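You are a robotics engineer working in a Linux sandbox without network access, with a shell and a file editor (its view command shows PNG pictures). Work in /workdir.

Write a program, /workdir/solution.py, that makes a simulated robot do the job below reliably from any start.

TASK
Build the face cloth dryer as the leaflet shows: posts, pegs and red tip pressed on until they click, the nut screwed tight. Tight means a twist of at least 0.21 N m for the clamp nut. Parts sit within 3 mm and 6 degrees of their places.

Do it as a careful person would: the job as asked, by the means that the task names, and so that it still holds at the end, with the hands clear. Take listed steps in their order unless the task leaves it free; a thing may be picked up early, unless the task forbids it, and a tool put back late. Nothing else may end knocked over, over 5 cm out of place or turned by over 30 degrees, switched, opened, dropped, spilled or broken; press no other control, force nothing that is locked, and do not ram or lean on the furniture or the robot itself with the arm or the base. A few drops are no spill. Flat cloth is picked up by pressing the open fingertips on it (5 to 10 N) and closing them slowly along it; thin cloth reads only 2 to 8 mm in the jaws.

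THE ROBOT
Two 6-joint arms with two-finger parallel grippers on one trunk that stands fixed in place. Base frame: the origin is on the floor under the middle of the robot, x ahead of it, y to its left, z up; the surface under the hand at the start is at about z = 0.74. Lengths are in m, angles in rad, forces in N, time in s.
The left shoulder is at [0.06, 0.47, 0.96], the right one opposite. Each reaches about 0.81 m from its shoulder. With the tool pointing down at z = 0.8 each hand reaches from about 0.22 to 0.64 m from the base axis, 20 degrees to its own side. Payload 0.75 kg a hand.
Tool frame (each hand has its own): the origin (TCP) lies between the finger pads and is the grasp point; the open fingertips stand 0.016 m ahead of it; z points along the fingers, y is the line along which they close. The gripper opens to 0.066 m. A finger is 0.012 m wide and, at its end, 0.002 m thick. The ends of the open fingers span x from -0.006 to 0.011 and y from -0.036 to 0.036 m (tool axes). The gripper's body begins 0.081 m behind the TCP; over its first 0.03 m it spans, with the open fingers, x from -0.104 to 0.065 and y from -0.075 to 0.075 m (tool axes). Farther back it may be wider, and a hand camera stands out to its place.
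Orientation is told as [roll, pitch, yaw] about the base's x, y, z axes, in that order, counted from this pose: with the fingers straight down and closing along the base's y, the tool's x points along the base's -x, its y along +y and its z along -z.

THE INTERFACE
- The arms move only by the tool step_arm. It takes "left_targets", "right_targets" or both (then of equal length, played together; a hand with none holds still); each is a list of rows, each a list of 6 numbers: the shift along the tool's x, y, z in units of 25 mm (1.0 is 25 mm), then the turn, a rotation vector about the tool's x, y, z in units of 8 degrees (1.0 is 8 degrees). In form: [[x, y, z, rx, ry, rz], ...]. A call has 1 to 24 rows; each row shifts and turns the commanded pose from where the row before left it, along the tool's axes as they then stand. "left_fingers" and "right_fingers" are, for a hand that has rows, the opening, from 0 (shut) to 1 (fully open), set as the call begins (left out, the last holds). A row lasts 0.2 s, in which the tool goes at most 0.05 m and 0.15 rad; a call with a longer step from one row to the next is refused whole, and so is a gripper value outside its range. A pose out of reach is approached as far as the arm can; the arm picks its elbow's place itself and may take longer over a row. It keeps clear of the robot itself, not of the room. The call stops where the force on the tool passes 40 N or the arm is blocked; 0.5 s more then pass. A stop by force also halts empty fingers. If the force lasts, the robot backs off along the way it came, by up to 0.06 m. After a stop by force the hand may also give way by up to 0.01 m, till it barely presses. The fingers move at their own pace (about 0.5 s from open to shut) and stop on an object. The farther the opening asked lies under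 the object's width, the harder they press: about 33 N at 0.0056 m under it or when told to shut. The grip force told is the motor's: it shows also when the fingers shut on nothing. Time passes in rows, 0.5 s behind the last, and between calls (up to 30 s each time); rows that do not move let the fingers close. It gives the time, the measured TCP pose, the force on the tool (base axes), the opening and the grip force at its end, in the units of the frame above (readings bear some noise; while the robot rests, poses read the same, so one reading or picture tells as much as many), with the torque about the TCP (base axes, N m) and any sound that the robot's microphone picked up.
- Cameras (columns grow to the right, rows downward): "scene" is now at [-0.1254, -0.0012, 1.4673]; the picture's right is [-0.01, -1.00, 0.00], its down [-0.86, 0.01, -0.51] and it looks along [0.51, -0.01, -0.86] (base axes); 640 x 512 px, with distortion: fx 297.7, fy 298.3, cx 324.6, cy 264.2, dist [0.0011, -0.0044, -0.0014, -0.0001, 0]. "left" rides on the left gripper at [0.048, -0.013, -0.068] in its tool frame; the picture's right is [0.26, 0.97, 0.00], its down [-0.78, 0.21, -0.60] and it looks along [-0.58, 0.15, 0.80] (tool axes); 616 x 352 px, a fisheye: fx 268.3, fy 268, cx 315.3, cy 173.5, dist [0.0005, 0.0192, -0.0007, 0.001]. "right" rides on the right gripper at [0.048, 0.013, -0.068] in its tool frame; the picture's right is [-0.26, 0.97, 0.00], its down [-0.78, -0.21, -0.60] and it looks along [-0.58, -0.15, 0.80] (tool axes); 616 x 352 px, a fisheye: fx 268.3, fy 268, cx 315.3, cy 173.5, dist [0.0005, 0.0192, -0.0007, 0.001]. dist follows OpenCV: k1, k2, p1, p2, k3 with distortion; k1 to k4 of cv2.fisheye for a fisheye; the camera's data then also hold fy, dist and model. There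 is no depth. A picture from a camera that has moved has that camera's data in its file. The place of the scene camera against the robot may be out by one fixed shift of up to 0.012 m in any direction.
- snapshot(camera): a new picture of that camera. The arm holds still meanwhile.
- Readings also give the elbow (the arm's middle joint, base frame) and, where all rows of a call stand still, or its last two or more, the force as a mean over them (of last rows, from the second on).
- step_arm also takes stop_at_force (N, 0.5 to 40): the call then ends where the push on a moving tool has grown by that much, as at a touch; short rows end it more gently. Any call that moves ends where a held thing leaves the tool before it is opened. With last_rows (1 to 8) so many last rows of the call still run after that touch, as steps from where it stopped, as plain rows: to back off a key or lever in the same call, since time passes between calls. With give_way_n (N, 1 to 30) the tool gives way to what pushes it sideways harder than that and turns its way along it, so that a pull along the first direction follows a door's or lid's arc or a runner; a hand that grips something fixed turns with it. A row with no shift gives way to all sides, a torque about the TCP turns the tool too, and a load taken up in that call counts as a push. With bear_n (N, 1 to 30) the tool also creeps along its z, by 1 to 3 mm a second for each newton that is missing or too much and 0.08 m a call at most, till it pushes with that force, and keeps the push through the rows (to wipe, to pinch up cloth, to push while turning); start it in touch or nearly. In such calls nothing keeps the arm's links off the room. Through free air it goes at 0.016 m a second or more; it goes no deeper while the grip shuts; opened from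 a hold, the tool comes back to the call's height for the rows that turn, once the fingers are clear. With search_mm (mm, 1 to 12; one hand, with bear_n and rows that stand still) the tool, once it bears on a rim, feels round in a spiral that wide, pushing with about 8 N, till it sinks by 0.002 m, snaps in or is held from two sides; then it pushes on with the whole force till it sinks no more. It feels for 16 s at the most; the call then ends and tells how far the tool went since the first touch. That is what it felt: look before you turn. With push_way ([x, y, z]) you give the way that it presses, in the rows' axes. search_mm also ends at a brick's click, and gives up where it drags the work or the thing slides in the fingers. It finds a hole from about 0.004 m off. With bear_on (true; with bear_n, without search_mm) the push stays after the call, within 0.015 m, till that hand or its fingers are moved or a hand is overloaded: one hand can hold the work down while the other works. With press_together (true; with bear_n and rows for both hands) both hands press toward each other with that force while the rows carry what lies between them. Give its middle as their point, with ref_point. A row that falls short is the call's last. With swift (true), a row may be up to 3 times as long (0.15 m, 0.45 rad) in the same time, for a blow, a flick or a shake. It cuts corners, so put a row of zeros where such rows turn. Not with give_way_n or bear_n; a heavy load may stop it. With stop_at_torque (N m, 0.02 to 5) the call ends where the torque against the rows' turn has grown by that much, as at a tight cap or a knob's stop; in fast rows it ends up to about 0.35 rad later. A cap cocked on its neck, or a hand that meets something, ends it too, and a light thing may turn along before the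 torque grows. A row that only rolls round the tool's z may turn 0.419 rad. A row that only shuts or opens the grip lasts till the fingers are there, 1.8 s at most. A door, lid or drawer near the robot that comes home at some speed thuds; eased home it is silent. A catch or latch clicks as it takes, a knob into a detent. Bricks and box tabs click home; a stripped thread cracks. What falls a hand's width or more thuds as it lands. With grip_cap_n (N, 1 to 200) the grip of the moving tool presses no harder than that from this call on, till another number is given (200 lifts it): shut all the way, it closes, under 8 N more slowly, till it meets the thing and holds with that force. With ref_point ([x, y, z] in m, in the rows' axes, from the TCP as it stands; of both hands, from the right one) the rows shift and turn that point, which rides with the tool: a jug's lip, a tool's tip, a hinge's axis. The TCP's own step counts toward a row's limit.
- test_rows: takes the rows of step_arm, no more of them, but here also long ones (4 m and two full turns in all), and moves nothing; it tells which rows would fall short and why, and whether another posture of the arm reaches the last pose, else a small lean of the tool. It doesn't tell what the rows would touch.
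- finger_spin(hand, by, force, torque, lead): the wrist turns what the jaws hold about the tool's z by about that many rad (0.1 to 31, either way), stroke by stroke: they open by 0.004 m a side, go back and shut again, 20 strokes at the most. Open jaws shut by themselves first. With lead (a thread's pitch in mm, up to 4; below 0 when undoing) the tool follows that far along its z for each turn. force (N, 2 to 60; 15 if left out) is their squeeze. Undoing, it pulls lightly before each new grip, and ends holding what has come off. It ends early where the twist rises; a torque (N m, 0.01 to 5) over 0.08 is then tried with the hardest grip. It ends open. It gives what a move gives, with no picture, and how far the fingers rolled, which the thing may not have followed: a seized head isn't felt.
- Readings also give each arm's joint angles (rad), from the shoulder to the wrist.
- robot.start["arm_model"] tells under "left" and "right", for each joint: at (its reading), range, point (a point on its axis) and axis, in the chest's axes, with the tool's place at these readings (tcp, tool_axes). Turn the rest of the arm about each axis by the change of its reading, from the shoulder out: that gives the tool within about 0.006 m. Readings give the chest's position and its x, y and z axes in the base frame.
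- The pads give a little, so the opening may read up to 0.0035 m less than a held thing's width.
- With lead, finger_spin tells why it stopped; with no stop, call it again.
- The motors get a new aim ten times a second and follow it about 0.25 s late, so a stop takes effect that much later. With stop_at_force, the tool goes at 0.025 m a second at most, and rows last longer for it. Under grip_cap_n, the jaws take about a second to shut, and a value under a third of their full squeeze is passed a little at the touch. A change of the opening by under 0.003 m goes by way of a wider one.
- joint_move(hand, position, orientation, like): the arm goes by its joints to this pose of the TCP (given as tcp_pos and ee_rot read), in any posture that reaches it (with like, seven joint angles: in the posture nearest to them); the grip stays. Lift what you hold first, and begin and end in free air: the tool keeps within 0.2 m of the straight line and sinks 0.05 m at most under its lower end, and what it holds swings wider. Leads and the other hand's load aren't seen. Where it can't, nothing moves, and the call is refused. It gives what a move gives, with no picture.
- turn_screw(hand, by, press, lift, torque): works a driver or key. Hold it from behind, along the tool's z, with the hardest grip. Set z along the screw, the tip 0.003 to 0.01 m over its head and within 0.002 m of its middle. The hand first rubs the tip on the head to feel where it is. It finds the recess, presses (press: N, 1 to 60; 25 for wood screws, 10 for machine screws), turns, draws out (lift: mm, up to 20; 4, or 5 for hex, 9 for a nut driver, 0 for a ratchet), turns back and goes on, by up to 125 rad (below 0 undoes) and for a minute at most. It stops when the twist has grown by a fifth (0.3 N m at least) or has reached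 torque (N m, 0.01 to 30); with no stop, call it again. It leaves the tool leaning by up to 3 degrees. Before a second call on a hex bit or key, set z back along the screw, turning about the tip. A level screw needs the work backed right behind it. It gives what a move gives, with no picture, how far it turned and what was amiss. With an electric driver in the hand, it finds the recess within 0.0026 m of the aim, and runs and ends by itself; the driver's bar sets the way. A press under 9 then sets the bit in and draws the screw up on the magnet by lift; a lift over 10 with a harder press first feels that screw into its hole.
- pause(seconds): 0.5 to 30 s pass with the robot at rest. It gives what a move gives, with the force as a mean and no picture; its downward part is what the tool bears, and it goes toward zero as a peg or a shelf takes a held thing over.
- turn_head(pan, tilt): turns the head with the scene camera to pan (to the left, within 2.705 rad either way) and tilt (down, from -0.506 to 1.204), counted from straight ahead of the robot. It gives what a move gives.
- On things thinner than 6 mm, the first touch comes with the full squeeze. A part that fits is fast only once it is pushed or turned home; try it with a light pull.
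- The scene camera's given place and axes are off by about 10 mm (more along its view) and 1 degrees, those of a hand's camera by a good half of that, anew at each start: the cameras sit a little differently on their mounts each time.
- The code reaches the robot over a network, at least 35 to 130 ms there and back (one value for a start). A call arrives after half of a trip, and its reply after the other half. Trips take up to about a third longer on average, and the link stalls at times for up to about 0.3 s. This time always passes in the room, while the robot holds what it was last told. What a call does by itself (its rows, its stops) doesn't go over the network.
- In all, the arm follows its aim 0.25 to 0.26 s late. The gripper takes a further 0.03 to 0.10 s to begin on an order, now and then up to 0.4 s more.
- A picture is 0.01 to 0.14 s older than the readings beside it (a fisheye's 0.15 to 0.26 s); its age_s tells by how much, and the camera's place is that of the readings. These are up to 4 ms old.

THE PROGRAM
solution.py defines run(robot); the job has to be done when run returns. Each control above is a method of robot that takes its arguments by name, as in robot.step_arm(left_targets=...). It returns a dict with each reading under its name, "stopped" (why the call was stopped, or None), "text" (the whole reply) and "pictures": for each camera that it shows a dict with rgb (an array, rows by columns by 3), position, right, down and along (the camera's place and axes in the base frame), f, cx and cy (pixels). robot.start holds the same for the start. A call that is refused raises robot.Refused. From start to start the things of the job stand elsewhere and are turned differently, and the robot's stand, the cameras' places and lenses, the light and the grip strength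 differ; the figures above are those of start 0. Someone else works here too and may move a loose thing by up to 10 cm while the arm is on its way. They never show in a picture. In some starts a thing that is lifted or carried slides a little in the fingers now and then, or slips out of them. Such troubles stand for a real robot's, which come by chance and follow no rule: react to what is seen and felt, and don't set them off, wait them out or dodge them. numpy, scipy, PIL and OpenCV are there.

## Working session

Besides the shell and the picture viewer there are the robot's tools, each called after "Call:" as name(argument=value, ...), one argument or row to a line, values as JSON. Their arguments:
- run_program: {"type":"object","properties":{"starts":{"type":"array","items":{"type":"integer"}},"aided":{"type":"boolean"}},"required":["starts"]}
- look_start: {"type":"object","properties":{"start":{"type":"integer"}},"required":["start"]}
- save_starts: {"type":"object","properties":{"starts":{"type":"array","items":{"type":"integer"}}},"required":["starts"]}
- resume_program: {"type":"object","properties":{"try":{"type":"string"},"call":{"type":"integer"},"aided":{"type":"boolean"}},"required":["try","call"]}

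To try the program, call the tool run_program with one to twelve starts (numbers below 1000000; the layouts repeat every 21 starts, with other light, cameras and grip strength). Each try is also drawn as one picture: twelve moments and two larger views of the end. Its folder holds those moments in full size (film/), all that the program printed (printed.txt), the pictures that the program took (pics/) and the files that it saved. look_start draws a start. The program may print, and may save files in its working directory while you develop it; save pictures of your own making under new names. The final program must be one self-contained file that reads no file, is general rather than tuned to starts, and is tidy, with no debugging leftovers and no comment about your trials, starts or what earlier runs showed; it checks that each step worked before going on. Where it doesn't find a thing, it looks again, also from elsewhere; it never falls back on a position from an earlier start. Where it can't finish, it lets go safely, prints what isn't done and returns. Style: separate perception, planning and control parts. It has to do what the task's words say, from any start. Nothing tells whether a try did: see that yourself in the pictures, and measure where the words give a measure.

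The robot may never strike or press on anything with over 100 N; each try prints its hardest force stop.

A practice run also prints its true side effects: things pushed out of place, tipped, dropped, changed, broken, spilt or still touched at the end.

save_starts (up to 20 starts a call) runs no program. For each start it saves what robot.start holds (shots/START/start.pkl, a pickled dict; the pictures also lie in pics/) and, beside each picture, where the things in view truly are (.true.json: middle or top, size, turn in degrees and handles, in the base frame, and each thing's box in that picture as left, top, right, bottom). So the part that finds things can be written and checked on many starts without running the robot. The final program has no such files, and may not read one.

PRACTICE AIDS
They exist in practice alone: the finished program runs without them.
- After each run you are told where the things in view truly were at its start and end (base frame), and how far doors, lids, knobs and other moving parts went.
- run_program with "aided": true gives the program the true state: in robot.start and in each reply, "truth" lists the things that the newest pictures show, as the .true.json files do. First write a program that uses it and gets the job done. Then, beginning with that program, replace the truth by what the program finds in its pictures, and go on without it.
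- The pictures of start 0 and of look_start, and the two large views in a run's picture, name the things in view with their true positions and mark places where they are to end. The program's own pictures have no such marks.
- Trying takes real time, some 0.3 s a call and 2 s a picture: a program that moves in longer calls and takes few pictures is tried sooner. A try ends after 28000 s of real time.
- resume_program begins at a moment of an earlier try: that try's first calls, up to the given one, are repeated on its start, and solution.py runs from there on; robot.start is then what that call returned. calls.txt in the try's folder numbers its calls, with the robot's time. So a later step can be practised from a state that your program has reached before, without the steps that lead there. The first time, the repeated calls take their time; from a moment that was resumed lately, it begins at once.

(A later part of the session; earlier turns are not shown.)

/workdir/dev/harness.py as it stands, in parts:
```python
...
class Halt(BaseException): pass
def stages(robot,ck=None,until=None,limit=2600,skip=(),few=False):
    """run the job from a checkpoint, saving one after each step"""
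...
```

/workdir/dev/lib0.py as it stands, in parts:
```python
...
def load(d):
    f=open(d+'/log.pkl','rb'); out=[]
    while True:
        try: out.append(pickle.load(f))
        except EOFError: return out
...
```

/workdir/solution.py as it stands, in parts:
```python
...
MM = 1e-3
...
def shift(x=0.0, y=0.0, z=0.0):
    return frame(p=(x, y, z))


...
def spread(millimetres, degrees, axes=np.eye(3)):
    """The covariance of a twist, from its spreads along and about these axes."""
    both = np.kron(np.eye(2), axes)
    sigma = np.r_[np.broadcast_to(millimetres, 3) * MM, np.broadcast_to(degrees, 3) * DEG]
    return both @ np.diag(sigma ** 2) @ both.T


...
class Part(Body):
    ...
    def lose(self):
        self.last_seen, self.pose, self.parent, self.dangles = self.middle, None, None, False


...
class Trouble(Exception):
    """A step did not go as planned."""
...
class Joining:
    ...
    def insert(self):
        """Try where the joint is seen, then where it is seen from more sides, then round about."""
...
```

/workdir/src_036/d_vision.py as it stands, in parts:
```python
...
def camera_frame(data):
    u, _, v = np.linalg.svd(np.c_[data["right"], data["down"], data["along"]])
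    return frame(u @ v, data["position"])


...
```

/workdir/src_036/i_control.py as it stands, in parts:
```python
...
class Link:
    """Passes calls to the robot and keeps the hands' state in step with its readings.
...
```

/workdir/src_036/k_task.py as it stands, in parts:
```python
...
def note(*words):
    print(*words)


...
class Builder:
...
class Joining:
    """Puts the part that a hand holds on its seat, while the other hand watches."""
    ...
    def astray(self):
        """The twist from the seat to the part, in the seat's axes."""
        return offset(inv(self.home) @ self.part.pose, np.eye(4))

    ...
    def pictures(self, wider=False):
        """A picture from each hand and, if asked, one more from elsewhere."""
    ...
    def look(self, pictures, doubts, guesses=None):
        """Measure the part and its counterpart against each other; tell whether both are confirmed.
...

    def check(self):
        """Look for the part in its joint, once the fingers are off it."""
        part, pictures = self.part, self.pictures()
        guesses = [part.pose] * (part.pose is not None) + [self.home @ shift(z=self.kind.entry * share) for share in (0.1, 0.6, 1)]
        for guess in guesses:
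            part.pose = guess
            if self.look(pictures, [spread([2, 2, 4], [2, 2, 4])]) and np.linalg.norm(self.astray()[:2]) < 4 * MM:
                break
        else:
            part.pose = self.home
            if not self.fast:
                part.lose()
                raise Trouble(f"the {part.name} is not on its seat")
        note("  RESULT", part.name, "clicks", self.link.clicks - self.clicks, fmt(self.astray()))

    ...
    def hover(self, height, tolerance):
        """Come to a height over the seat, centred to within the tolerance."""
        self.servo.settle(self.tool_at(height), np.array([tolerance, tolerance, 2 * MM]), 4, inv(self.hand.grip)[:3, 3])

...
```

```bash
cd /workdir/dev; python - <<'E'
p='/workdir/src/k_task.py'; s=open(p).read()
a=s.index('    def check(self):\n        """Look for the part in its joint'); b=s.index('        note("  RESULT"',a)
s=s[:a]+'''    def seated(self, pictures):
        """Look for the part at several depths in its joint; tell whether it is there."""
        part = self.part
        guesses = [part.pose] * (part.pose is not None) + [self.home @ shift(z=self.kind.entry * share) for share in (0.1, 0.6, 1)]
        for guess in guesses:
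            part.pose = guess
            if self.look(pictures, [spread([2, 2, 4], [2, 2, 4])]) and np.linalg.norm(self.astray()[:2]) < 4 * MM:
                return True
        part.pose = self.home
        return False

    def check(self):
        """Look for the part once the fingers are off it; a click alone vouches only for a peg, which is hard to see."""
        part = self.part
        if not (self.seated(self.pictures()) or self.fast and (part.name == "peg" or self.seated(self.pictures(wider=True)))):
            part.lose()
            raise Trouble(f"the {part.name} is not on its seat")
'''+s[b:]
open(p,'w').write(s)
E
python build.py; cd ..; python -c "import solution; print('ok')"; diff built_036.py solution.py; cat dev/mock.py; sed -n 260,275p src/i_control.py; grep -n "check_loads" src/*.py; ls runs/033_start58 runs/034_start75 | head -60; grep -h "heard\|snap\|click" runs/034_start7*/printed.txt | grep -v RESULT | sed 's/[0-9.]\+//g' | sort | uniq -c | sort -rn | head -12
```

```text
unused in _mask {'free'}
3681 lines; longest 135 ; over 130: 19
ok
3477,3479c3477,3479
<     def check(self):
<         """Look for the part in its joint, once the fingers are off it."""
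<         part, pictures = self.part, self.pictures()
---
>     def seated(self, pictures):
>         """Look for the part at several depths in its joint; tell whether it is there."""
>         part = self.part
3484,3489c3484,3493
<                 break
<         else:
<             part.pose = self.home
<             if not self.fast:
<                 part.lose()
<                 raise Trouble(f"the {part.name} is not on its seat")
---
>                 return True
>         part.pose = self.home
>         return False
> 
>     def check(self):
>         """Look for the part once the fingers are off it; a click alone vouches only for a peg, which is hard to see."""
>         part = self.part
>         if not (self.seated(self.pictures()) or self.fast and (part.name == "peg" or self.seated(self.pictures(wider=True)))):
>             part.lose()
>             raise Trouble(f"the {part.name} is not on its seat")
"""kinematic mock: mock.py START... ; log in /workdir/v/mock_N.txt"""
from harness import *
import types; core.Judge=lambda *a:types.SimpleNamespace(heed_limbs=lambda b:False)
def mocked(s,tag='w',d='/workdir/v'):
    B=offline(d,'%s%s'%(tag,s)); W=B.world; T=[0]; B.T=T; B.worst=[]
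    B.width=0
    def put(sv,q):
        h=sv.hand; h.joints=q
        if h.load: h.load.pose=h.tool@inv(h.grip)
    for sv in B.servos.values():
        sv.dead_band=lambda q:np.zeros((2,6)); sv.forget_aim(); sv.aim_known=True
        def play(aims,opening=None,sv=sv,**k):
            h=sv.hand; way=np.vstack([np.linspace(a,b,int(np.abs(b-a)@h.SWEEP/.006)+2) for a,b in zip([sv.aim]+list(aims),aims)])
            if opening is not None: h.opening=opening
            ob=[b for b in W.obstacles(h.load,h.other.load,B.target)+h.other.bodies()]
            tools=h.tools(way); r=h.link_room(way,ob,gripper_room(tools,h.opening,ob))
            if r.min()<-2*MM:
                i=r.argmin(); who=[b.name for b in ob if h.link_room(way[i:i+1],[b],gripper_room(tools[i:i+1],h.opening,[b]))[0]<-.5*MM]; core.note('## HIT',h.name,who,'%.1f'%(r.min()/MM)); B.worst.append(who[0])
            if not np.isfinite(h.strain(way)).all(): core.note('## STRAIN',h.name,way[~np.isfinite(h.strain(way))][0])
            T[0]+=.6+.2*sum(max(1,np.abs(b-a).max()/.135) for a,b in zip([sv.aim]+list(aims),aims)); sv.aim=aims[-1]; put(sv,aims[-1])
        def jump(aim,sv=sv): play([aim],sv=sv); sv.aim_known=True; return True
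        def fingers(o,sv=sv,**k): sv.hand.opening=o or B.width; T[0]+=1.2
        def press(*a,**k): T[0]+=1
        def roll(a,step=.4,sv=sv,**k):
            sv._play([sv.aim+[0,0,0,0,0,a]]); return 'torque' if k else None
        sv._play,sv._jump,sv.fingers,sv.press,sv.roll=play,jump,fingers,press,roll
    def push(J,h,f):
        J.servo.line(J.tool_at(max(h-4*MM,0))); T[0]+=2; B.link.clicks+=h<4*MM and J.kind.clicks
    core.Joining.push=push; B.link.reading={'time':0,**{h+'_wrist_torque':0 for h in ('left','right')}}
    B.target=None; c=B.close_on
    def close_on(hand,part,g,w,*a): B.width,B.target=w,part; return c(hand,part,g,w,*a)
    B.close_on=close_on
    def picture(h): T[0]+=.3
    B.scout.measure_crown=lambda p:None; core.Servo.twist=lambda s,t:True; core.Servo.torque=0.3; core.Joining.pictures=lambda s,wider=False:[None]
    def check(s): s.part.pose=s.home
    core.Joining.check=check
    def drag(part,limit=np.inf):
        plan=B.planner.dragging(part,limit); core.note("DRAG",part.name,part.middle,plan and plan[3])
        if plan: part.pose=shift(*plan[3])@part.pose
        return bool(plan)
    B.drag=drag; W.surveyed=True; W.foot_placed=False
    core.support=lambda *a,**k:[.9]; B.link.picture=picture; B.scout.measure=lambda p,d,**k:[.9]*len(d); B.scout.search_missing=lambda *a:None
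    return B
if __name__=='__main__':
  for s in sys.argv[1:]:
    out=open('/workdir/v/mock_%s.txt'%s,'w',buffering=1); B=mocked(s); W=B.world; t0=time.process_time(); tr=[]; B.PATIENCE=3
    core.note=lambda *w:print('[%.0fs %.0fc]'%(B.T[0],time.process_time()-t0),*w,file=out)
    def pr(*w): core.note('!!',*w); tr.append(str(w[-1])); pickle.dump(dict(state(B),start=B.link.robot.start,n=0),open('/workdir/v/ck_t%s.pkl'%s,'wb'))
    core.print=pr
    try: B.build()
    except Exception: core.note(traceback.format_exc()); tr.append(traceback.format_exc()[-200:])
    txt=open('/workdir/v/mock_%s.txt'%s).read()
    print(s,'%.0fs %.0fc'%(B.T[0],time.process_time()-t0),'open',[(n,len(p)) for n,p in W.open_steps()][:1],'meets',txt.count('meet '),'looks',txt.count('look '),'hits',B.worst,sorted(set(tr)),flush=True)
    def check_loads(self):
        for hand in self.hands:
            part = hand.load
            if part and hand.opening < 3 * MM:
                hand.load = None
                part.lose()
                raise Trouble(f"the {part.name} slipped out of the {hand.name} hand")
            if part and hand.opening < hand.width - 6 * MM:
                hand.width, part.dangles = hand.opening, True
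                raise Trouble(f"the {part.name} has slipped in the {hand.name} hand")

    def picture(self, hand):
        data = self._listen(self.robot.snapshot(camera=hand.name))["pictures"][hand.name]
        self._learn_bias(hand, data)
        return Picture(data, hand.rig, hand.joints, hand.opening, hand.other.bodies())

src/i_control.py:72:        self.link.check_loads()
src/i_control.py:84:        self.link.check_loads()
src/i_control.py:260:    def check_loads(self):
runs/033_start58:
aims.pkl
calls.txt
ck_arm1.pkl
ck_arm2.pkl
ck_arm3.pkl
ck_arm4.pkl
ck_arm5.pkl
ck_arm6.pkl
ck_coupler1.pkl
ck_cover1.pkl
ck_dish1.pkl
ck_foot.pkl
ck_hub1.pkl
ck_nut1.pkl
ck_peg1.pkl
ck_peg2.pkl
ck_peg3.pkl
ck_peg4.pkl
ck_peg5.pkl
ck_peg6.pkl
ck_redtip1.pkl
ck_shortpost1.pkl
ck_survey.pkl
ck_threadedpost1.pkl
ck_trouble364.pkl
film
film.png
fits.pkl
log.pkl
n0
notes.txt
pics
printed.txt
solution.py

runs/034_start75:
aims.pkl
calls.txt
ck_arm1.pkl
ck_arm2.pkl
ck_arm3.pkl
ck_arm4.pkl
ck_arm5.pkl
ck_arm6.pkl
ck_coupler1.pkl
ck_cover1.pkl
ck_dish1.pkl
ck_foot.pkl
ck_hub1.pkl
ck_nut1.pkl
ck_peg1.pkl
ck_peg2.pkl
ck_peg3.pkl
ck_peg4.pkl
ck_peg5.pkl
ck_peg6.pkl
ck_redtip1.pkl
ck_shortpost1.pkl
ck_survey.pkl
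```

```bash
cd /workdir; cp solution.py built_037.py; cp -r src src_037; cat runs/034_start75/solution.py | head -30; cat dev/harness.py | head -120; python - <<'E'
import pickle,sys,glob
sys.path.insert(0,'/workdir/dev')
from harness import *
for f in sorted(glob.glob('/workdir/runs/034_*/ck_shortpost1.pkl')):
    print(f,pickle.load(open(f,'rb'))['n'])
E
cd runs/036_start113; ls -l --time-style=full-iso pics/000_scene.png pics/416_left.png printed.txt
```

```text
import sys; sys.path.insert(0,'/workdir/dev')
from harness import *
def run(robot):
    Builder.PATIENCE=9
    stages(robot, limit=3200)
"""dev: runs the Builder with logging, checkpoints and resume"""
import sys; sys.path.insert(0,'/workdir/dev')
import os; os.environ['OPENBLAS_NUM_THREADS']='1'
import core, traceback
from core import *
cv2.setNumThreads(1)
class Counter(Log):
    n=0; B=None
    def __getattr__(s,name):
        f=Log.__getattr__(s,name)
        def g(**k):
            s.n+=1; r=f(**k)
            if s.B: pickle.dump((s.n,[(v.aim,v.aim_known) for v in s.B.servos.values()]),s._a); s._a.flush()
            return r
        return g
def state(B):
    W=B.world; parts=[p for ps in W.parts.values() for p in ps]
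    return dict(parts=[(p.name,p.pose,parts.index(p.parent) if p.parent else None,p.seat,p.failures) for p in parts],flags=(W.surveyed,W.foot_placed),bias=[list(B.link.biases[h]) for h in W.hands],
        fix=[b.pose for b in (W.table,W.board,W.rack,W.leaflet)],edge=W.front_edge,
        hands=[(h.rig.nominal_mount,h.rig.chain.shoulder,h.rig.errors,h.rig.white,parts.index(h.load) if h.load else None,h.grip,h.width,B.servos[h].aim,B.servos[h].aim_known,h.joints,h.opening) for h in W.hands])
def restore(B,S):
    W=B.world; parts=[p for ps in W.parts.values() for p in ps]
    for p,(n,T,par,seat,f) in zip(parts,S['parts']): p.pose,p.parent,p.seat,p.failures=T,None if par is None else parts[par],seat,f
    for b,T in zip((W.table,W.board,W.rack,W.leaflet),S['fix']): b.pose=T
    W.set_table(W.table.pose); W.surveyed,W.foot_placed=S.get('flags',(True,True))
    for h,b in zip(W.hands,S.get('bias',[])): B.link.biases[h]=list(b)
    for h,x in zip(W.hands,S['hands']):
        h.rig.nominal_mount,h.rig.chain.shoulder,h.rig.errors,h.rig.white,l,h.grip,h.width,B.servos[h].aim,B.servos[h].aim_known,h.joints,h.opening=x; h.load=None if l is None else parts[l]
        B.scout.lenses[h].refresh()
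class Fake:
    Refused=Exception
    def __init__(s,start): s.start=start
def offline(d,tag):
    S=pickle.load(open(f'{d}/ck_{tag}.pkl','rb')); B=Builder(Fake(S['start'])); restore(B,S); return B
def begin(robot,ck=None):
    robot=Counter(robot); out=open('notes.txt','w',buffering=1)
    core.note=lambda *w:print('[%d %.0fs %.0fc]'%(robot.n,robot.last['time'],time.process_time()),*w,file=out)
    core.print=lambda *w,**k:core.note('!!',*w)
    S=ck and pickle.load(open(ck,'rb'))
    if S: robot.start=S['start']; robot.n=S['n']
    open('n0','w').write(str(robot.n)); B=Builder(robot)
    if S: restore(B,S)
    robot.B=B; robot._a=open('aims.pkl','wb')
    def save(tag): pickle.dump(dict(state(B),start=robot.start,n=robot.n),open(f'ck_{tag}.pkl','wb')); core.note('CHECK',tag)
    B.save=save; fits=open('fits.pkl','wb'); m=B.scout.measure
    def measure(pictures,doubts,**k):
        before=state(B); r=m(pictures,doubts,**k); parts=[p for ps in B.world.parts.values() for p in ps]
        pickle.dump(dict(n=robot.n,before=before,after=state(B),doubts={parts.index(b.members[0]):c for b,c in doubts.items()},groups={parts.index(b.members[0]):([parts.index(m) for m in b.members],b.pose) for b in doubts if b not in parts},k=k,pics=[([h.rig for h in B.world.hands].index(p.rig),p.joints_read,p.opening,p.jitter) for p in pictures],r=r),fits); fits.flush(); return r
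    B.scout.measure=measure
    return B
class Halt(BaseException): pass
def stages(robot,ck=None,until=None,limit=2600,skip=(),few=False):
    """run the job from a checkpoint, saving one after each step"""
    B=begin(robot,ck); W=B.world; step=B.next_step; core.STEPS[:]=[s for s in STEPS if s[0] not in skip]
    if few:
        core.STEPS[5]=('arm','hub',STEPS[5][2][::3]); o=W.open_steps
        W.open_steps=lambda:[(n,q) for n,p in o() for q in [[x for x in p if n!='peg' or x[0].parent]] if q]
    def next_step():
        if B.link.reading['time']>limit: raise Halt('time')
        name='survey' if not W.surveyed else 'foot' if not W.foot_placed else W.open_steps()[0][0] if W.open_steps() else None
        try: r=step()
        except Trouble: B.save('trouble%d'%B.link.robot.n); raise
        if name:
            tag=name.replace(' ','')+(str(sum(p.parent is not None for p in W.parts[name])) if name not in ('survey','foot') else ''); B.save(tag)
            if tag==until: raise Halt('until')
        return r
    B.next_step=next_step
    try: B.build()
    except Halt as e: core.note('HALT',e)
    except Exception: core.note(traceback.format_exc()); print(traceback.format_exc()[-200:])
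    print('open:',[(n,len(p)) for n,p in W.open_steps()][:2])
    return B
/workdir/runs/034_start67/ck_shortpost1.pkl 227
/workdir/runs/034_start70/ck_shortpost1.pkl 255
/workdir/runs/034_start71/ck_shortpost1.pkl 331
/workdir/runs/034_start75/ck_shortpost1.pkl 391
/workdir/runs/034_start76/ck_shortpost1.pkl 185
/workdir/runs/034_start77/ck_shortpost1.pkl 216
/workdir/runs/034_start78/ck_shortpost1.pkl 269
/workdir/runs/034_start80/ck_shortpost1.pkl 200
/workdir/runs/034_start81/ck_shortpost1.pkl 145
-rw-r--r-- 1 agent agent 405747 1970-01-01 00:00:00.000000000 +0000 pics/000_scene.png
-rw-r--r-- 1 agent agent 275628 1970-01-01 00:00:00.000000000 +0000 pics/416_left.png
-rw-r--r-- 1 agent agent   1006 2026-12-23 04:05:35.369445735 +0000 printed.txt
```

```bash
cd /workdir; cat > solution.py <<'E'
import sys; sys.path.insert(0,'/workdir/dev')
from harness import *
import harness, datetime
def run(robot):
    Builder.PATIENCE=5
    enter=Joining.enter; once=[]
    def faulty(J):
        if J.part.name=='coupler' and not once:
            once.append(1); J.aside=np.array([0.024,0]); J.hover(J.kind.entry+3.5*MM,2*MM); J.aside=np.zeros(2)
            J.clicks=J.link.clicks; J.link.clicks+=1; core.note('FAULT'); return True
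        return enter(J)
    Joining.enter=faulty
    call=core.Link.call; end=min(time.time()+600, datetime.datetime(2026,12,23,4,57,tzinfo=datetime.timezone.utc).timestamp())
    def guarded(s,*a,**k):
        if time.time()>end: raise Halt('wall')
        return call(s,*a,**k)
    core.Link.call=guarded
    stages(robot,'/workdir/runs/034_start81/ck_shortpost1.pkl',until='threadedpost1',limit=3200)
E
python -c "
import solution,core,time,datetime
print(core.Link, hasattr(core.Joining,'seated'), time.time()-datetime.datetime(2026,12,23,4,57,tzinfo=datetime.timezone.utc).timestamp())"
```

```text
<class 'core.Link'> True -982.7894570827484
```

Call:
resume_program(
  try="034_start81",
  call=145,
)

```text
start 81: the program ran to its end; ended at 315 s after 33 calls; force stops 0; side effects: dryer joint on the floor; picture: runs/037_start81/film.png
truly, at the start (base frame, m): dryer foot middle [0.362, -0.101, 0.758], turned 121.0 degrees; drip dish middle [0.587, 0.272, 0.757], turned 50.0 degrees; arm hub middle [0.42, 0.101, 0.766], turned -59.0 degrees; dryer arm middle [0.51, -0.483, 0.753], turned -64.0 degrees; dryer arm middle [0.528, -0.248, 0.75], turned 74.0 degrees; dryer arm middle [0.427, -0.384, 0.753], turned -125.0 degrees; dryer arm middle [0.437, -0.565, 0.745], turned 9.0 degrees; dryer arm middle [0.541, -0.352, 0.766], turned -90.0 degrees; dryer arm middle [0.475, -0.287, 0.753], turned -109.0 degrees; hub cover middle [0.609, -0.096, 0.748], turned 134.0 degrees; short post middle [0.418, 0.285, 0.814], turned -90.0 degrees; post coupler middle [0.263, 0.07, 0.759], turned 163.0 degrees; threaded post middle [0.418, 0.225, 0.829], turned -90.0 degrees; hanging peg middle [0.474, -0.425, 0.755], turned 95.0 degrees; hanging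 peg middle [0.451, -0.499, 0.78], turned -63.0 degrees; hanging peg middle [0.432, -0.222, 0.747], turned -115.0 degrees
truly, at the end (base frame, m): dryer foot middle [0.362, -0.101, 0.758], turned 121.0 degrees; drip dish middle [0.362, -0.1, 0.761], turned 43.0 degrees; arm hub middle [0.42, 0.101, 0.766], turned -59.0 degrees; dryer arm middle [0.51, -0.483, 0.753], turned -64.0 degrees; dryer arm middle [0.528, -0.248, 0.75], turned 74.0 degrees; dryer arm middle [0.427, -0.384, 0.753], turned -125.0 degrees; dryer arm middle [0.437, -0.565, 0.745], turned 9.0 degrees; dryer arm middle [0.541, -0.352, 0.766], turned -90.0 degrees; dryer arm middle [0.475, -0.287, 0.753], turned -109.0 degrees; hub cover middle [0.609, -0.096, 0.748], turned 134.0 degrees; short post middle [0.362, -0.101, 0.821], turned 61.0 degrees; threaded post middle [0.418, 0.225, 0.829], turned -90.0 degrees; hanging peg middle [0.474, -0.425, 0.755], turned 95.0 degrees; hanging peg middle [0.451, -0.499, 0.78], turned -63.0 degrees; hanging peg middle [0.432, -0.222, 0.747], turned -115.0 degrees; hanging peg middle [0.613, -0.392, 0.755], turned 65.0 degrees
open: [('coupler', 1), ('threaded post', 1)]
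```

```bash
cd /workdir; cp built_037.py solution.py; d=$(ls -d runs/037* | tail -1); echo $d; grep -v "step_arm\|joint_move" $d/notes.txt | cut -c1-170 | head -110
```

```text
runs/037_start81
[145 260s 2c]  pick coupler 0.18 left [[0.04, 0.0]]
[149 266s 2c]   look coupler 0.94 [ 0.1  0.9  0.3 -0.3 -0.1 25.3]
[149 266s 2c]  pick coupler 0.16 left [[0.04, 0.0]]
[152 269s 3c]   look coupler 0.93 [-0.1 -0.3 -0.4  0.2  0.   0.1]
[157 275s 3c]   grip coupler left miss [-0.1 -0.7  0.1] width 26.3/26.8
[163 285s 4c]   fits [0.69 0.8 ] [0.69 0.8 ]
[163 285s 4c]   moved [-0.   0.  -0.1  0.6  0.3  0.5]
[163 285s 4c]   joint [0.69 0.8 ] [-0.2 -0.4  1.1 -0.2  0.1 -0. ] astray [ 0.6  1.6 36.7 -0.1 -0.8  0.6]
[166 287s 4c]   fits [0.64 0.87] [0.62 0.88]
[166 287s 4c]   moved [ 0.   0.   0.  -0.1 -0.1 -0.2]
[166 287s 4c]   joint [0.64 0.87] [ 0.5 -0.6 -1.3 -0.3 -0.1  0. ] astray [ 0.7  3.6 23.1  0.1 -0.4 -0.4]
[168 290s 4c] FAULT
[172 292s 5c]   moved [ 0.8 -2.7 -5.9 -0.9  0.9 -0.4]
[172 292s 5c]   joint [0.19 0.72] [-0.3  0.2  3.1  0.2  0.2  0.4] astray [24.2 -0.5 20.6 -0.5  0.2 -0.1]
[172 292s 6c]   fits [0.16 0.88] [0.15 0.88]
[172 292s 6c]   moved [-0.1  1.1  0.4  1.   0.7  0.3]
[172 292s 6c]   joint [0.16 0.88] [-0.5  0.2  0.5 -0.   0.1  0.4] astray [-0.   0.   1.6  0.   0.   0. ]
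[172 292s 7c]   fits [0.15 0.87] [0.16 0.84]
[172 292s 7c]   moved [-1.7 -1.   0.2 -1.9  0.3  0.2]
[172 292s 7c]   joint [0.15 0.87] [-0.3  0.1  0.5  0.1  0.2  0.4] astray [0.  0.  9.6 0.  0.  0. ]
[172 292s 7c]   moved [-2.1 -0.9 -5.9 -1.6  0.1 -0.3]
[172 292s 7c]   joint [0.16 0.84] [-0.4  0.3  0.5  0.3  0.3  0.4] astray [-0.  0. 16.  0.  0.  0.]
[176 300s 9c]   fits [0.15 0.9 ] [0.16 0.9 ]
[176 300s 9c]   moved [ 0.   1.   1.9  1.2  0.4 -0. ]
[176 300s 9c]   joint [0.15 0.9 ] [-0.4  0.2  1.7  0.3  0.2  0.2] astray [0. 0. 0. 0. 0. 0.]
[176 300s 10c]   fits [0.15 0.91] [0.14 0.89]
[176 300s 10c]   moved [-0.   1.1  0.4  1.2  0.3 -0.1]
[176 300s 10c]   joint [0.15 0.91] [-0.4  0.3  1.3  0.2  0.2  0.1] astray [-0.   0.   1.6  0.   0.   0. ]
[176 300s 12c]   fits [0.14 0.88] [0.16 0.89]
[176 300s 12c]   moved [-0.2 -1.4 -0.9 -1.6  0.3 -0.1]
[176 300s 12c]   joint [0.14 0.88] [-0.2 -0.1 -0.1  0.2  0.2 -0.1] astray [0.  0.  9.6 0.  0.  0. ]
[176 300s 12c]   moved [-2.4 -0.4 -5.5 -1.2  0.3  0.4]
[176 300s 12c]   joint [0.15 0.87] [-0.5  0.4  0.6  0.6  0.5  0.1] astray [-0.  0. 16.  0.  0.  0.]
[176 300s 12c] CHECK trouble176
[176 300s 12c] !! trying again: the coupler is not on its seat
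[178 315s 12c] !! trying again: 'NoneType' object has no attribute 'rig'
[178 315s 12c] Traceback (most recent call last):
  File "/workdir/src/k_task.py", line 440, in build
    self.recover()
    ~~~~~~~~~~~~^^
  File "/workdir/src/k_task.py", line 417, in recover
    self.scout.search_missing(wanted)
    ~~~~~~~~~~~~~~~~~~~~~~~~~^^^^^^^^
  File "/workdir/src/j_scout.py", line 216, in search_missing
    picture = self.link.scene_picture(self.overview.rig)
                                      ^^^^^^^^^^^^^^^^^
AttributeError: 'NoneType' object has no attribute 'rig'

[178 315s 12c] !! trying again: 'NoneType' object has no attribute 'rig'
[178 315s 12c] Traceback (most recent call last):
  File "/workdir/src/k_task.py", line 440, in build
    self.recover()
    ~~~~~~~~~~~~^^
  File "/workdir/src/k_task.py", line 417, in recover
    self.scout.search_missing(wanted)
    ~~~~~~~~~~~~~~~~~~~~~~~~~^^^^^^^^
  File "/workdir/src/j_scout.py", line 216, in search_missing
    picture = self.link.scene_picture(self.overview.rig)
                                      ^^^^^^^^^^^^^^^^^
AttributeError: 'NoneType' object has no attribute 'rig'

[178 315s 12c] !! trying again: 'NoneType' object has no attribute 'rig'
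[178 315s 12c] Traceback (most recent call last):
  File "/workdir/src/k_task.py", line 440, in build
    self.recover()
    ~~~~~~~~~~~~^^
  File "/workdir/src/k_task.py", line 417, in recover
    self.scout.search_missing(wanted)
    ~~~~~~~~~~~~~~~~~~~~~~~~~^^^^^^^^
  File "/workdir/src/j_scout.py", line 216, in search_missing
    picture = self.link.scene_picture(self.overview.rig)
                                      ^^^^^^^^^^^^^^^^^
AttributeError: 'NoneType' object has no attribute 'rig'

[178 315s 12c] !! trying again: 'NoneType' object has no attribute 'rig'
[178 315s 12c] Traceback (most recent call last):
  File "/workdir/src/k_task.py", line 440, in build
    self.recover()
    ~~~~~~~~~~~~^^
  File "/workdir/src/k_task.py", line 417, in recover
    self.scout.search_missing(wanted)
    ~~~~~~~~~~~~~~~~~~~~~~~~~^^^^^^^^
  File "/workdir/src/j_scout.py", line 216, in search_missing
    picture = self.link.scene_picture(self.overview.rig)
                                      ^^^^^^^^^^^^^^^^^
AttributeError: 'NoneType' object has no attribute 'rig'

[178 315s 12c] !! not done: coupler (1 to go), threaded post (1 to go), hub (1 to go), arm (6 to go), cover (1 to go), nut (1 to go), red tip (1 to go), peg (6 to go)
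```

```bash
cd /workdir; grep -n "self.overview *=\|self.overview,.*=\|def survey" built_037.py; grep -n -A6 "def survey" built_037.py | head -14; cat > solution.py <<'E'
import sys; sys.path.insert(0,'/workdir/dev')
from harness import *
import datetime
def run(robot):
    Builder.PATIENCE=2
    call=core.Link.call; end=min(time.time()+300, datetime.datetime(2026,12,23,5,0,tzinfo=datetime.timezone.utc).timestamp())
    def guarded(s,*a,**k):
        if time.time()>end: raise Halt('wall')
        return call(s,*a,**k)
    core.Link.call=guarded
    stages(robot,'/workdir/runs/034_start81/ck_shortpost1.pkl',until='hub1',limit=3200)
E
```

```text
2266:    def survey_views(self, hands, lenses, cells, count, obstacles):
2690:        self.overview = None
2703:    def survey(self):
2708:        self.overview = self._find_furniture()
2266:    def survey_views(self, hands, lenses, cells, count, obstacles):
2267-        """For each hand a round of varied postures; together they see each cell from several sides."""
2268-        options, near = [], min(0.1 + np.ptp(cells, axis=0).max() / 2, 0.26)
2269-        for hand in hands:
2270-            targets = cells[self.rng.integers(len(cells), size=1500)]
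2271-            postures, strain = self.views(hand, targets, (0.77 * near, 0.33), (42, 80), obstacles, 30 * MM)
2272-            for q, cost, camera in list(zip(postures, strain, hand.tools(postures) @ hand.rig.mount))[:250]:
--
2703:    def survey(self):
2704-        """Find the boards, learn the errors of both arms and their cameras, and find every part."""
2705-        world = self.world
2706-        for hand in world.hands:
2707-            self.mover.travel(hand, hand.rest, WIDE_OPEN, [self._layer(150)], may_send_away=False)
2708-        self.overview = self._find_furniture()
```

Call:
resume_program(
  try="034_start81",
  call=145,
)

```text
start 81: the program ran to its end; ended at 390 s after 106 calls; force stops 0; side effects: none; picture: runs/038_start81/film.png
truly, at the start (base frame, m): dryer foot middle [0.362, -0.101, 0.758], turned 121.0 degrees; drip dish middle [0.587, 0.272, 0.757], turned 50.0 degrees; arm hub middle [0.42, 0.101, 0.766], turned -59.0 degrees; dryer arm middle [0.51, -0.483, 0.753], turned -64.0 degrees; dryer arm middle [0.528, -0.248, 0.75], turned 74.0 degrees; dryer arm middle [0.427, -0.384, 0.753], turned -125.0 degrees; dryer arm middle [0.437, -0.565, 0.745], turned 9.0 degrees; dryer arm middle [0.541, -0.352, 0.766], turned -90.0 degrees; dryer arm middle [0.475, -0.287, 0.753], turned -109.0 degrees; hub cover middle [0.609, -0.096, 0.748], turned 134.0 degrees; short post middle [0.418, 0.285, 0.814], turned -90.0 degrees; post coupler middle [0.263, 0.07, 0.759], turned 163.0 degrees; threaded post middle [0.418, 0.225, 0.829], turned -90.0 degrees; hanging peg middle [0.474, -0.425, 0.755], turned 95.0 degrees; hanging peg middle [0.451, -0.499, 0.78], turned -63.0 degrees; hanging peg middle [0.432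, -0.222, 0.747], turned -115.0 degrees
truly, at the end (base frame, m): dryer foot middle [0.362, -0.1, 0.758], turned 121.0 degrees; drip dish middle [0.362, -0.1, 0.761], turned 43.0 degrees; arm hub middle [0.362, -0.1, 1.002], turned -60.0 degrees; dryer arm middle [0.51, -0.483, 0.753], turned -64.0 degrees; dryer arm middle [0.528, -0.248, 0.75], turned 74.0 degrees; dryer arm middle [0.427, -0.384, 0.753], turned -125.0 degrees; dryer arm middle [0.437, -0.565, 0.745], turned 9.0 degrees; dryer arm middle [0.541, -0.352, 0.766], turned -90.0 degrees; dryer arm middle [0.475, -0.287, 0.753], turned -109.0 degrees; hub cover middle [0.609, -0.096, 0.748], turned 134.0 degrees; short post middle [0.362, -0.1, 0.821], turned 61.0 degrees; post coupler middle [0.362, -0.1, 0.89], turned -59.0 degrees; threaded post middle [0.362, -0.1, 0.973], turned -178.0 degrees; hanging peg middle [0.474, -0.425, 0.755], turned 95.0 degrees; hanging peg middle [0.451, -0.499, 0.78], turned -63.0 degrees; hanging peg middle [0.432, -0.222, 0.747], turned -115.0 degrees
open: [('arm', 6), ('cover', 1)]
```

```bash
cd /workdir; cp built_037.py solution.py; d=$(ls -d runs/038* | tail -1); echo $d; grep "RESULT\|!!\|CHECK\|HALT" $d/notes.txt | cut -c1-170 | head -30; python -c "import solution; print(solution.run)"; cmp solution.py built_037.py && wc -l solution.py; grep -n "open(\|pickle\|/workdir\|note(\|truth" solution.py | head
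```

```text
runs/038_start81
[175 299s 5c]   RESULT coupler clicks 1 [-0.2 -0.2  0.8 -0.3 -0.2  0.2]
[175 299s 5c] CHECK coupler1
[206 337s 8c]   RESULT threaded post clicks 1 [ 0.  -0.2  1.   0.3 -0.1  0. ]
[206 337s 8c] CHECK threadedpost1
[251 390s 12c]   RESULT hub clicks 0 [ 0.3  0.2  0.2 -0.3  0.2 -0.2]
[251 390s 12c] CHECK hub1
[251 390s 12c] HALT until
<function run at 0x7f9280bc2b60>
3681 solution.py
```

```bash
cd /workdir; python - <<'E'
import cv2,glob,json,numpy as np
T=[]
for s,(x,y) in {110:(.337,.072),111:(.338,.095),112:(.403,-.143),114:(.348,-.153)}.items():
    d=f'runs/036_start{s}/pics'; C=[]
    for f in sorted(glob.glob(d+'/*.json'),key=lambda f:int(f.split('/')[-1].split('_')[0])): C.append(f)
    im=cv2.imread(f'runs/036_start{s}/film.png')[400:600]
    fs=sorted(glob.glob(f'runs/036_start{s}/film/*')); print(s,fs[-3:])
    f=[c for c in C if 'scene' in c][-1]; j=json.load(open(f)); p=np.array([j['right'],j['down'],j['along']])@(np.array([x,y,.93])-j['position'])
    u=(np.array([j['cx'],j['cy']])+j.get('f',298)*p[:2]/p[2]).astype(int)
    last=[g for g in fs if g.endswith(('png','jpg')) and cv2.imread(g).shape[:2]==(512,640)]
    last=[g for g in last if 'end' not in g.split('/')[-1]][-1]; im=cv2.imread(last)[u[1]-95:u[1]+95,u[0]-95:u[0]+95]
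    im=cv2.resize(((im/255.)**.75*255).astype(np.uint8),(570,570),interpolation=cv2.INTER_CUBIC); cv2.putText(im,str(s),(5,25),0,.9,(255,0,255),2); T.append(im)
cv2.imwrite('v/ends036.png',np.vstack([np.hstack(T[:2]),np.hstack(T[2:])]))
E
cmp solution.py built_037.py
```

```text
110 ['runs/036_start110/film/09_1377s.png', 'runs/036_start110/film/10_1714s.png', 'runs/036_start110/film/11_1958s.png']
Traceback (most recent call last):
  File "<stdin>", line 11, in <module>
IndexError: list index out of range
```

View /workdir/v/ends036.png

```text
The path /workdir/v/ends036.png does not exist. Please provide a valid path.
```

```bash
cd /workdir; python - <<'E'
import cv2,glob,numpy as np
T=[]
for s in (110,111,112,114):
    im=cv2.imread(sorted(glob.glob(f'runs/036_start{s}/film/*'))[-1]); H,W=im.shape[:2]; print(im.shape)
    im=im[int(.15*H):int(.62*H),int(.28*W):int(.78*W)]
    im=cv2.resize(((im/255.)**.75*255).astype(np.uint8),(660,500),interpolation=cv2.INTER_CUBIC); cv2.putText(im,str(s),(5,25),0,.9,(255,0,255),2); T.append(im)
cv2.imwrite('v/ends036.png',np.vstack([np.hstack(T[:2]),np.hstack(T[2:])]))
E
```

```text
(400, 640, 3)
(400, 640, 3)
(400, 640, 3)
(400, 640, 3)
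```

View /workdir/v/ends036.png

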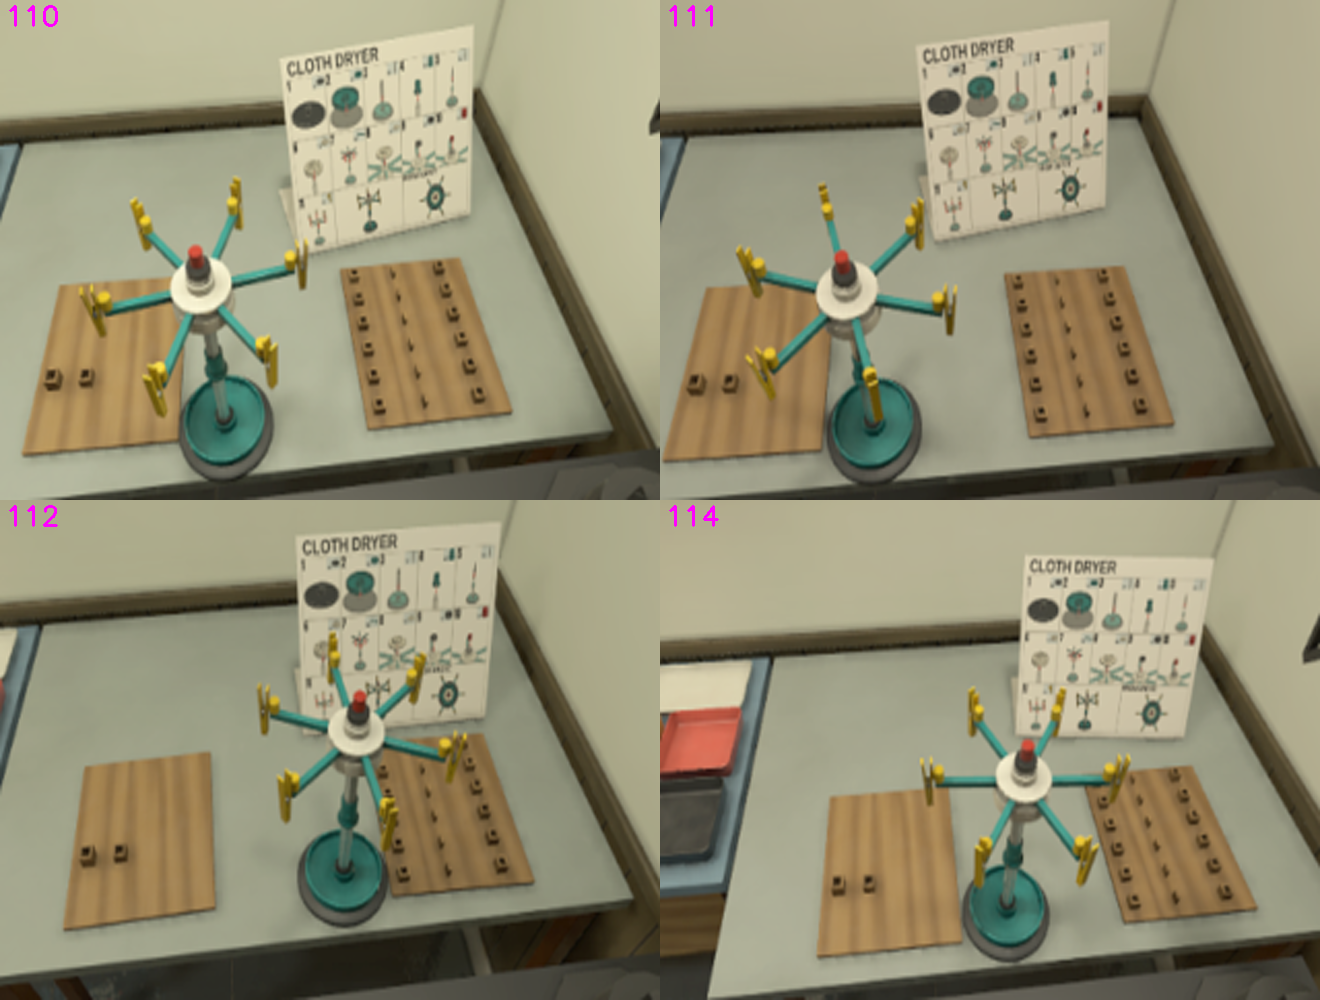

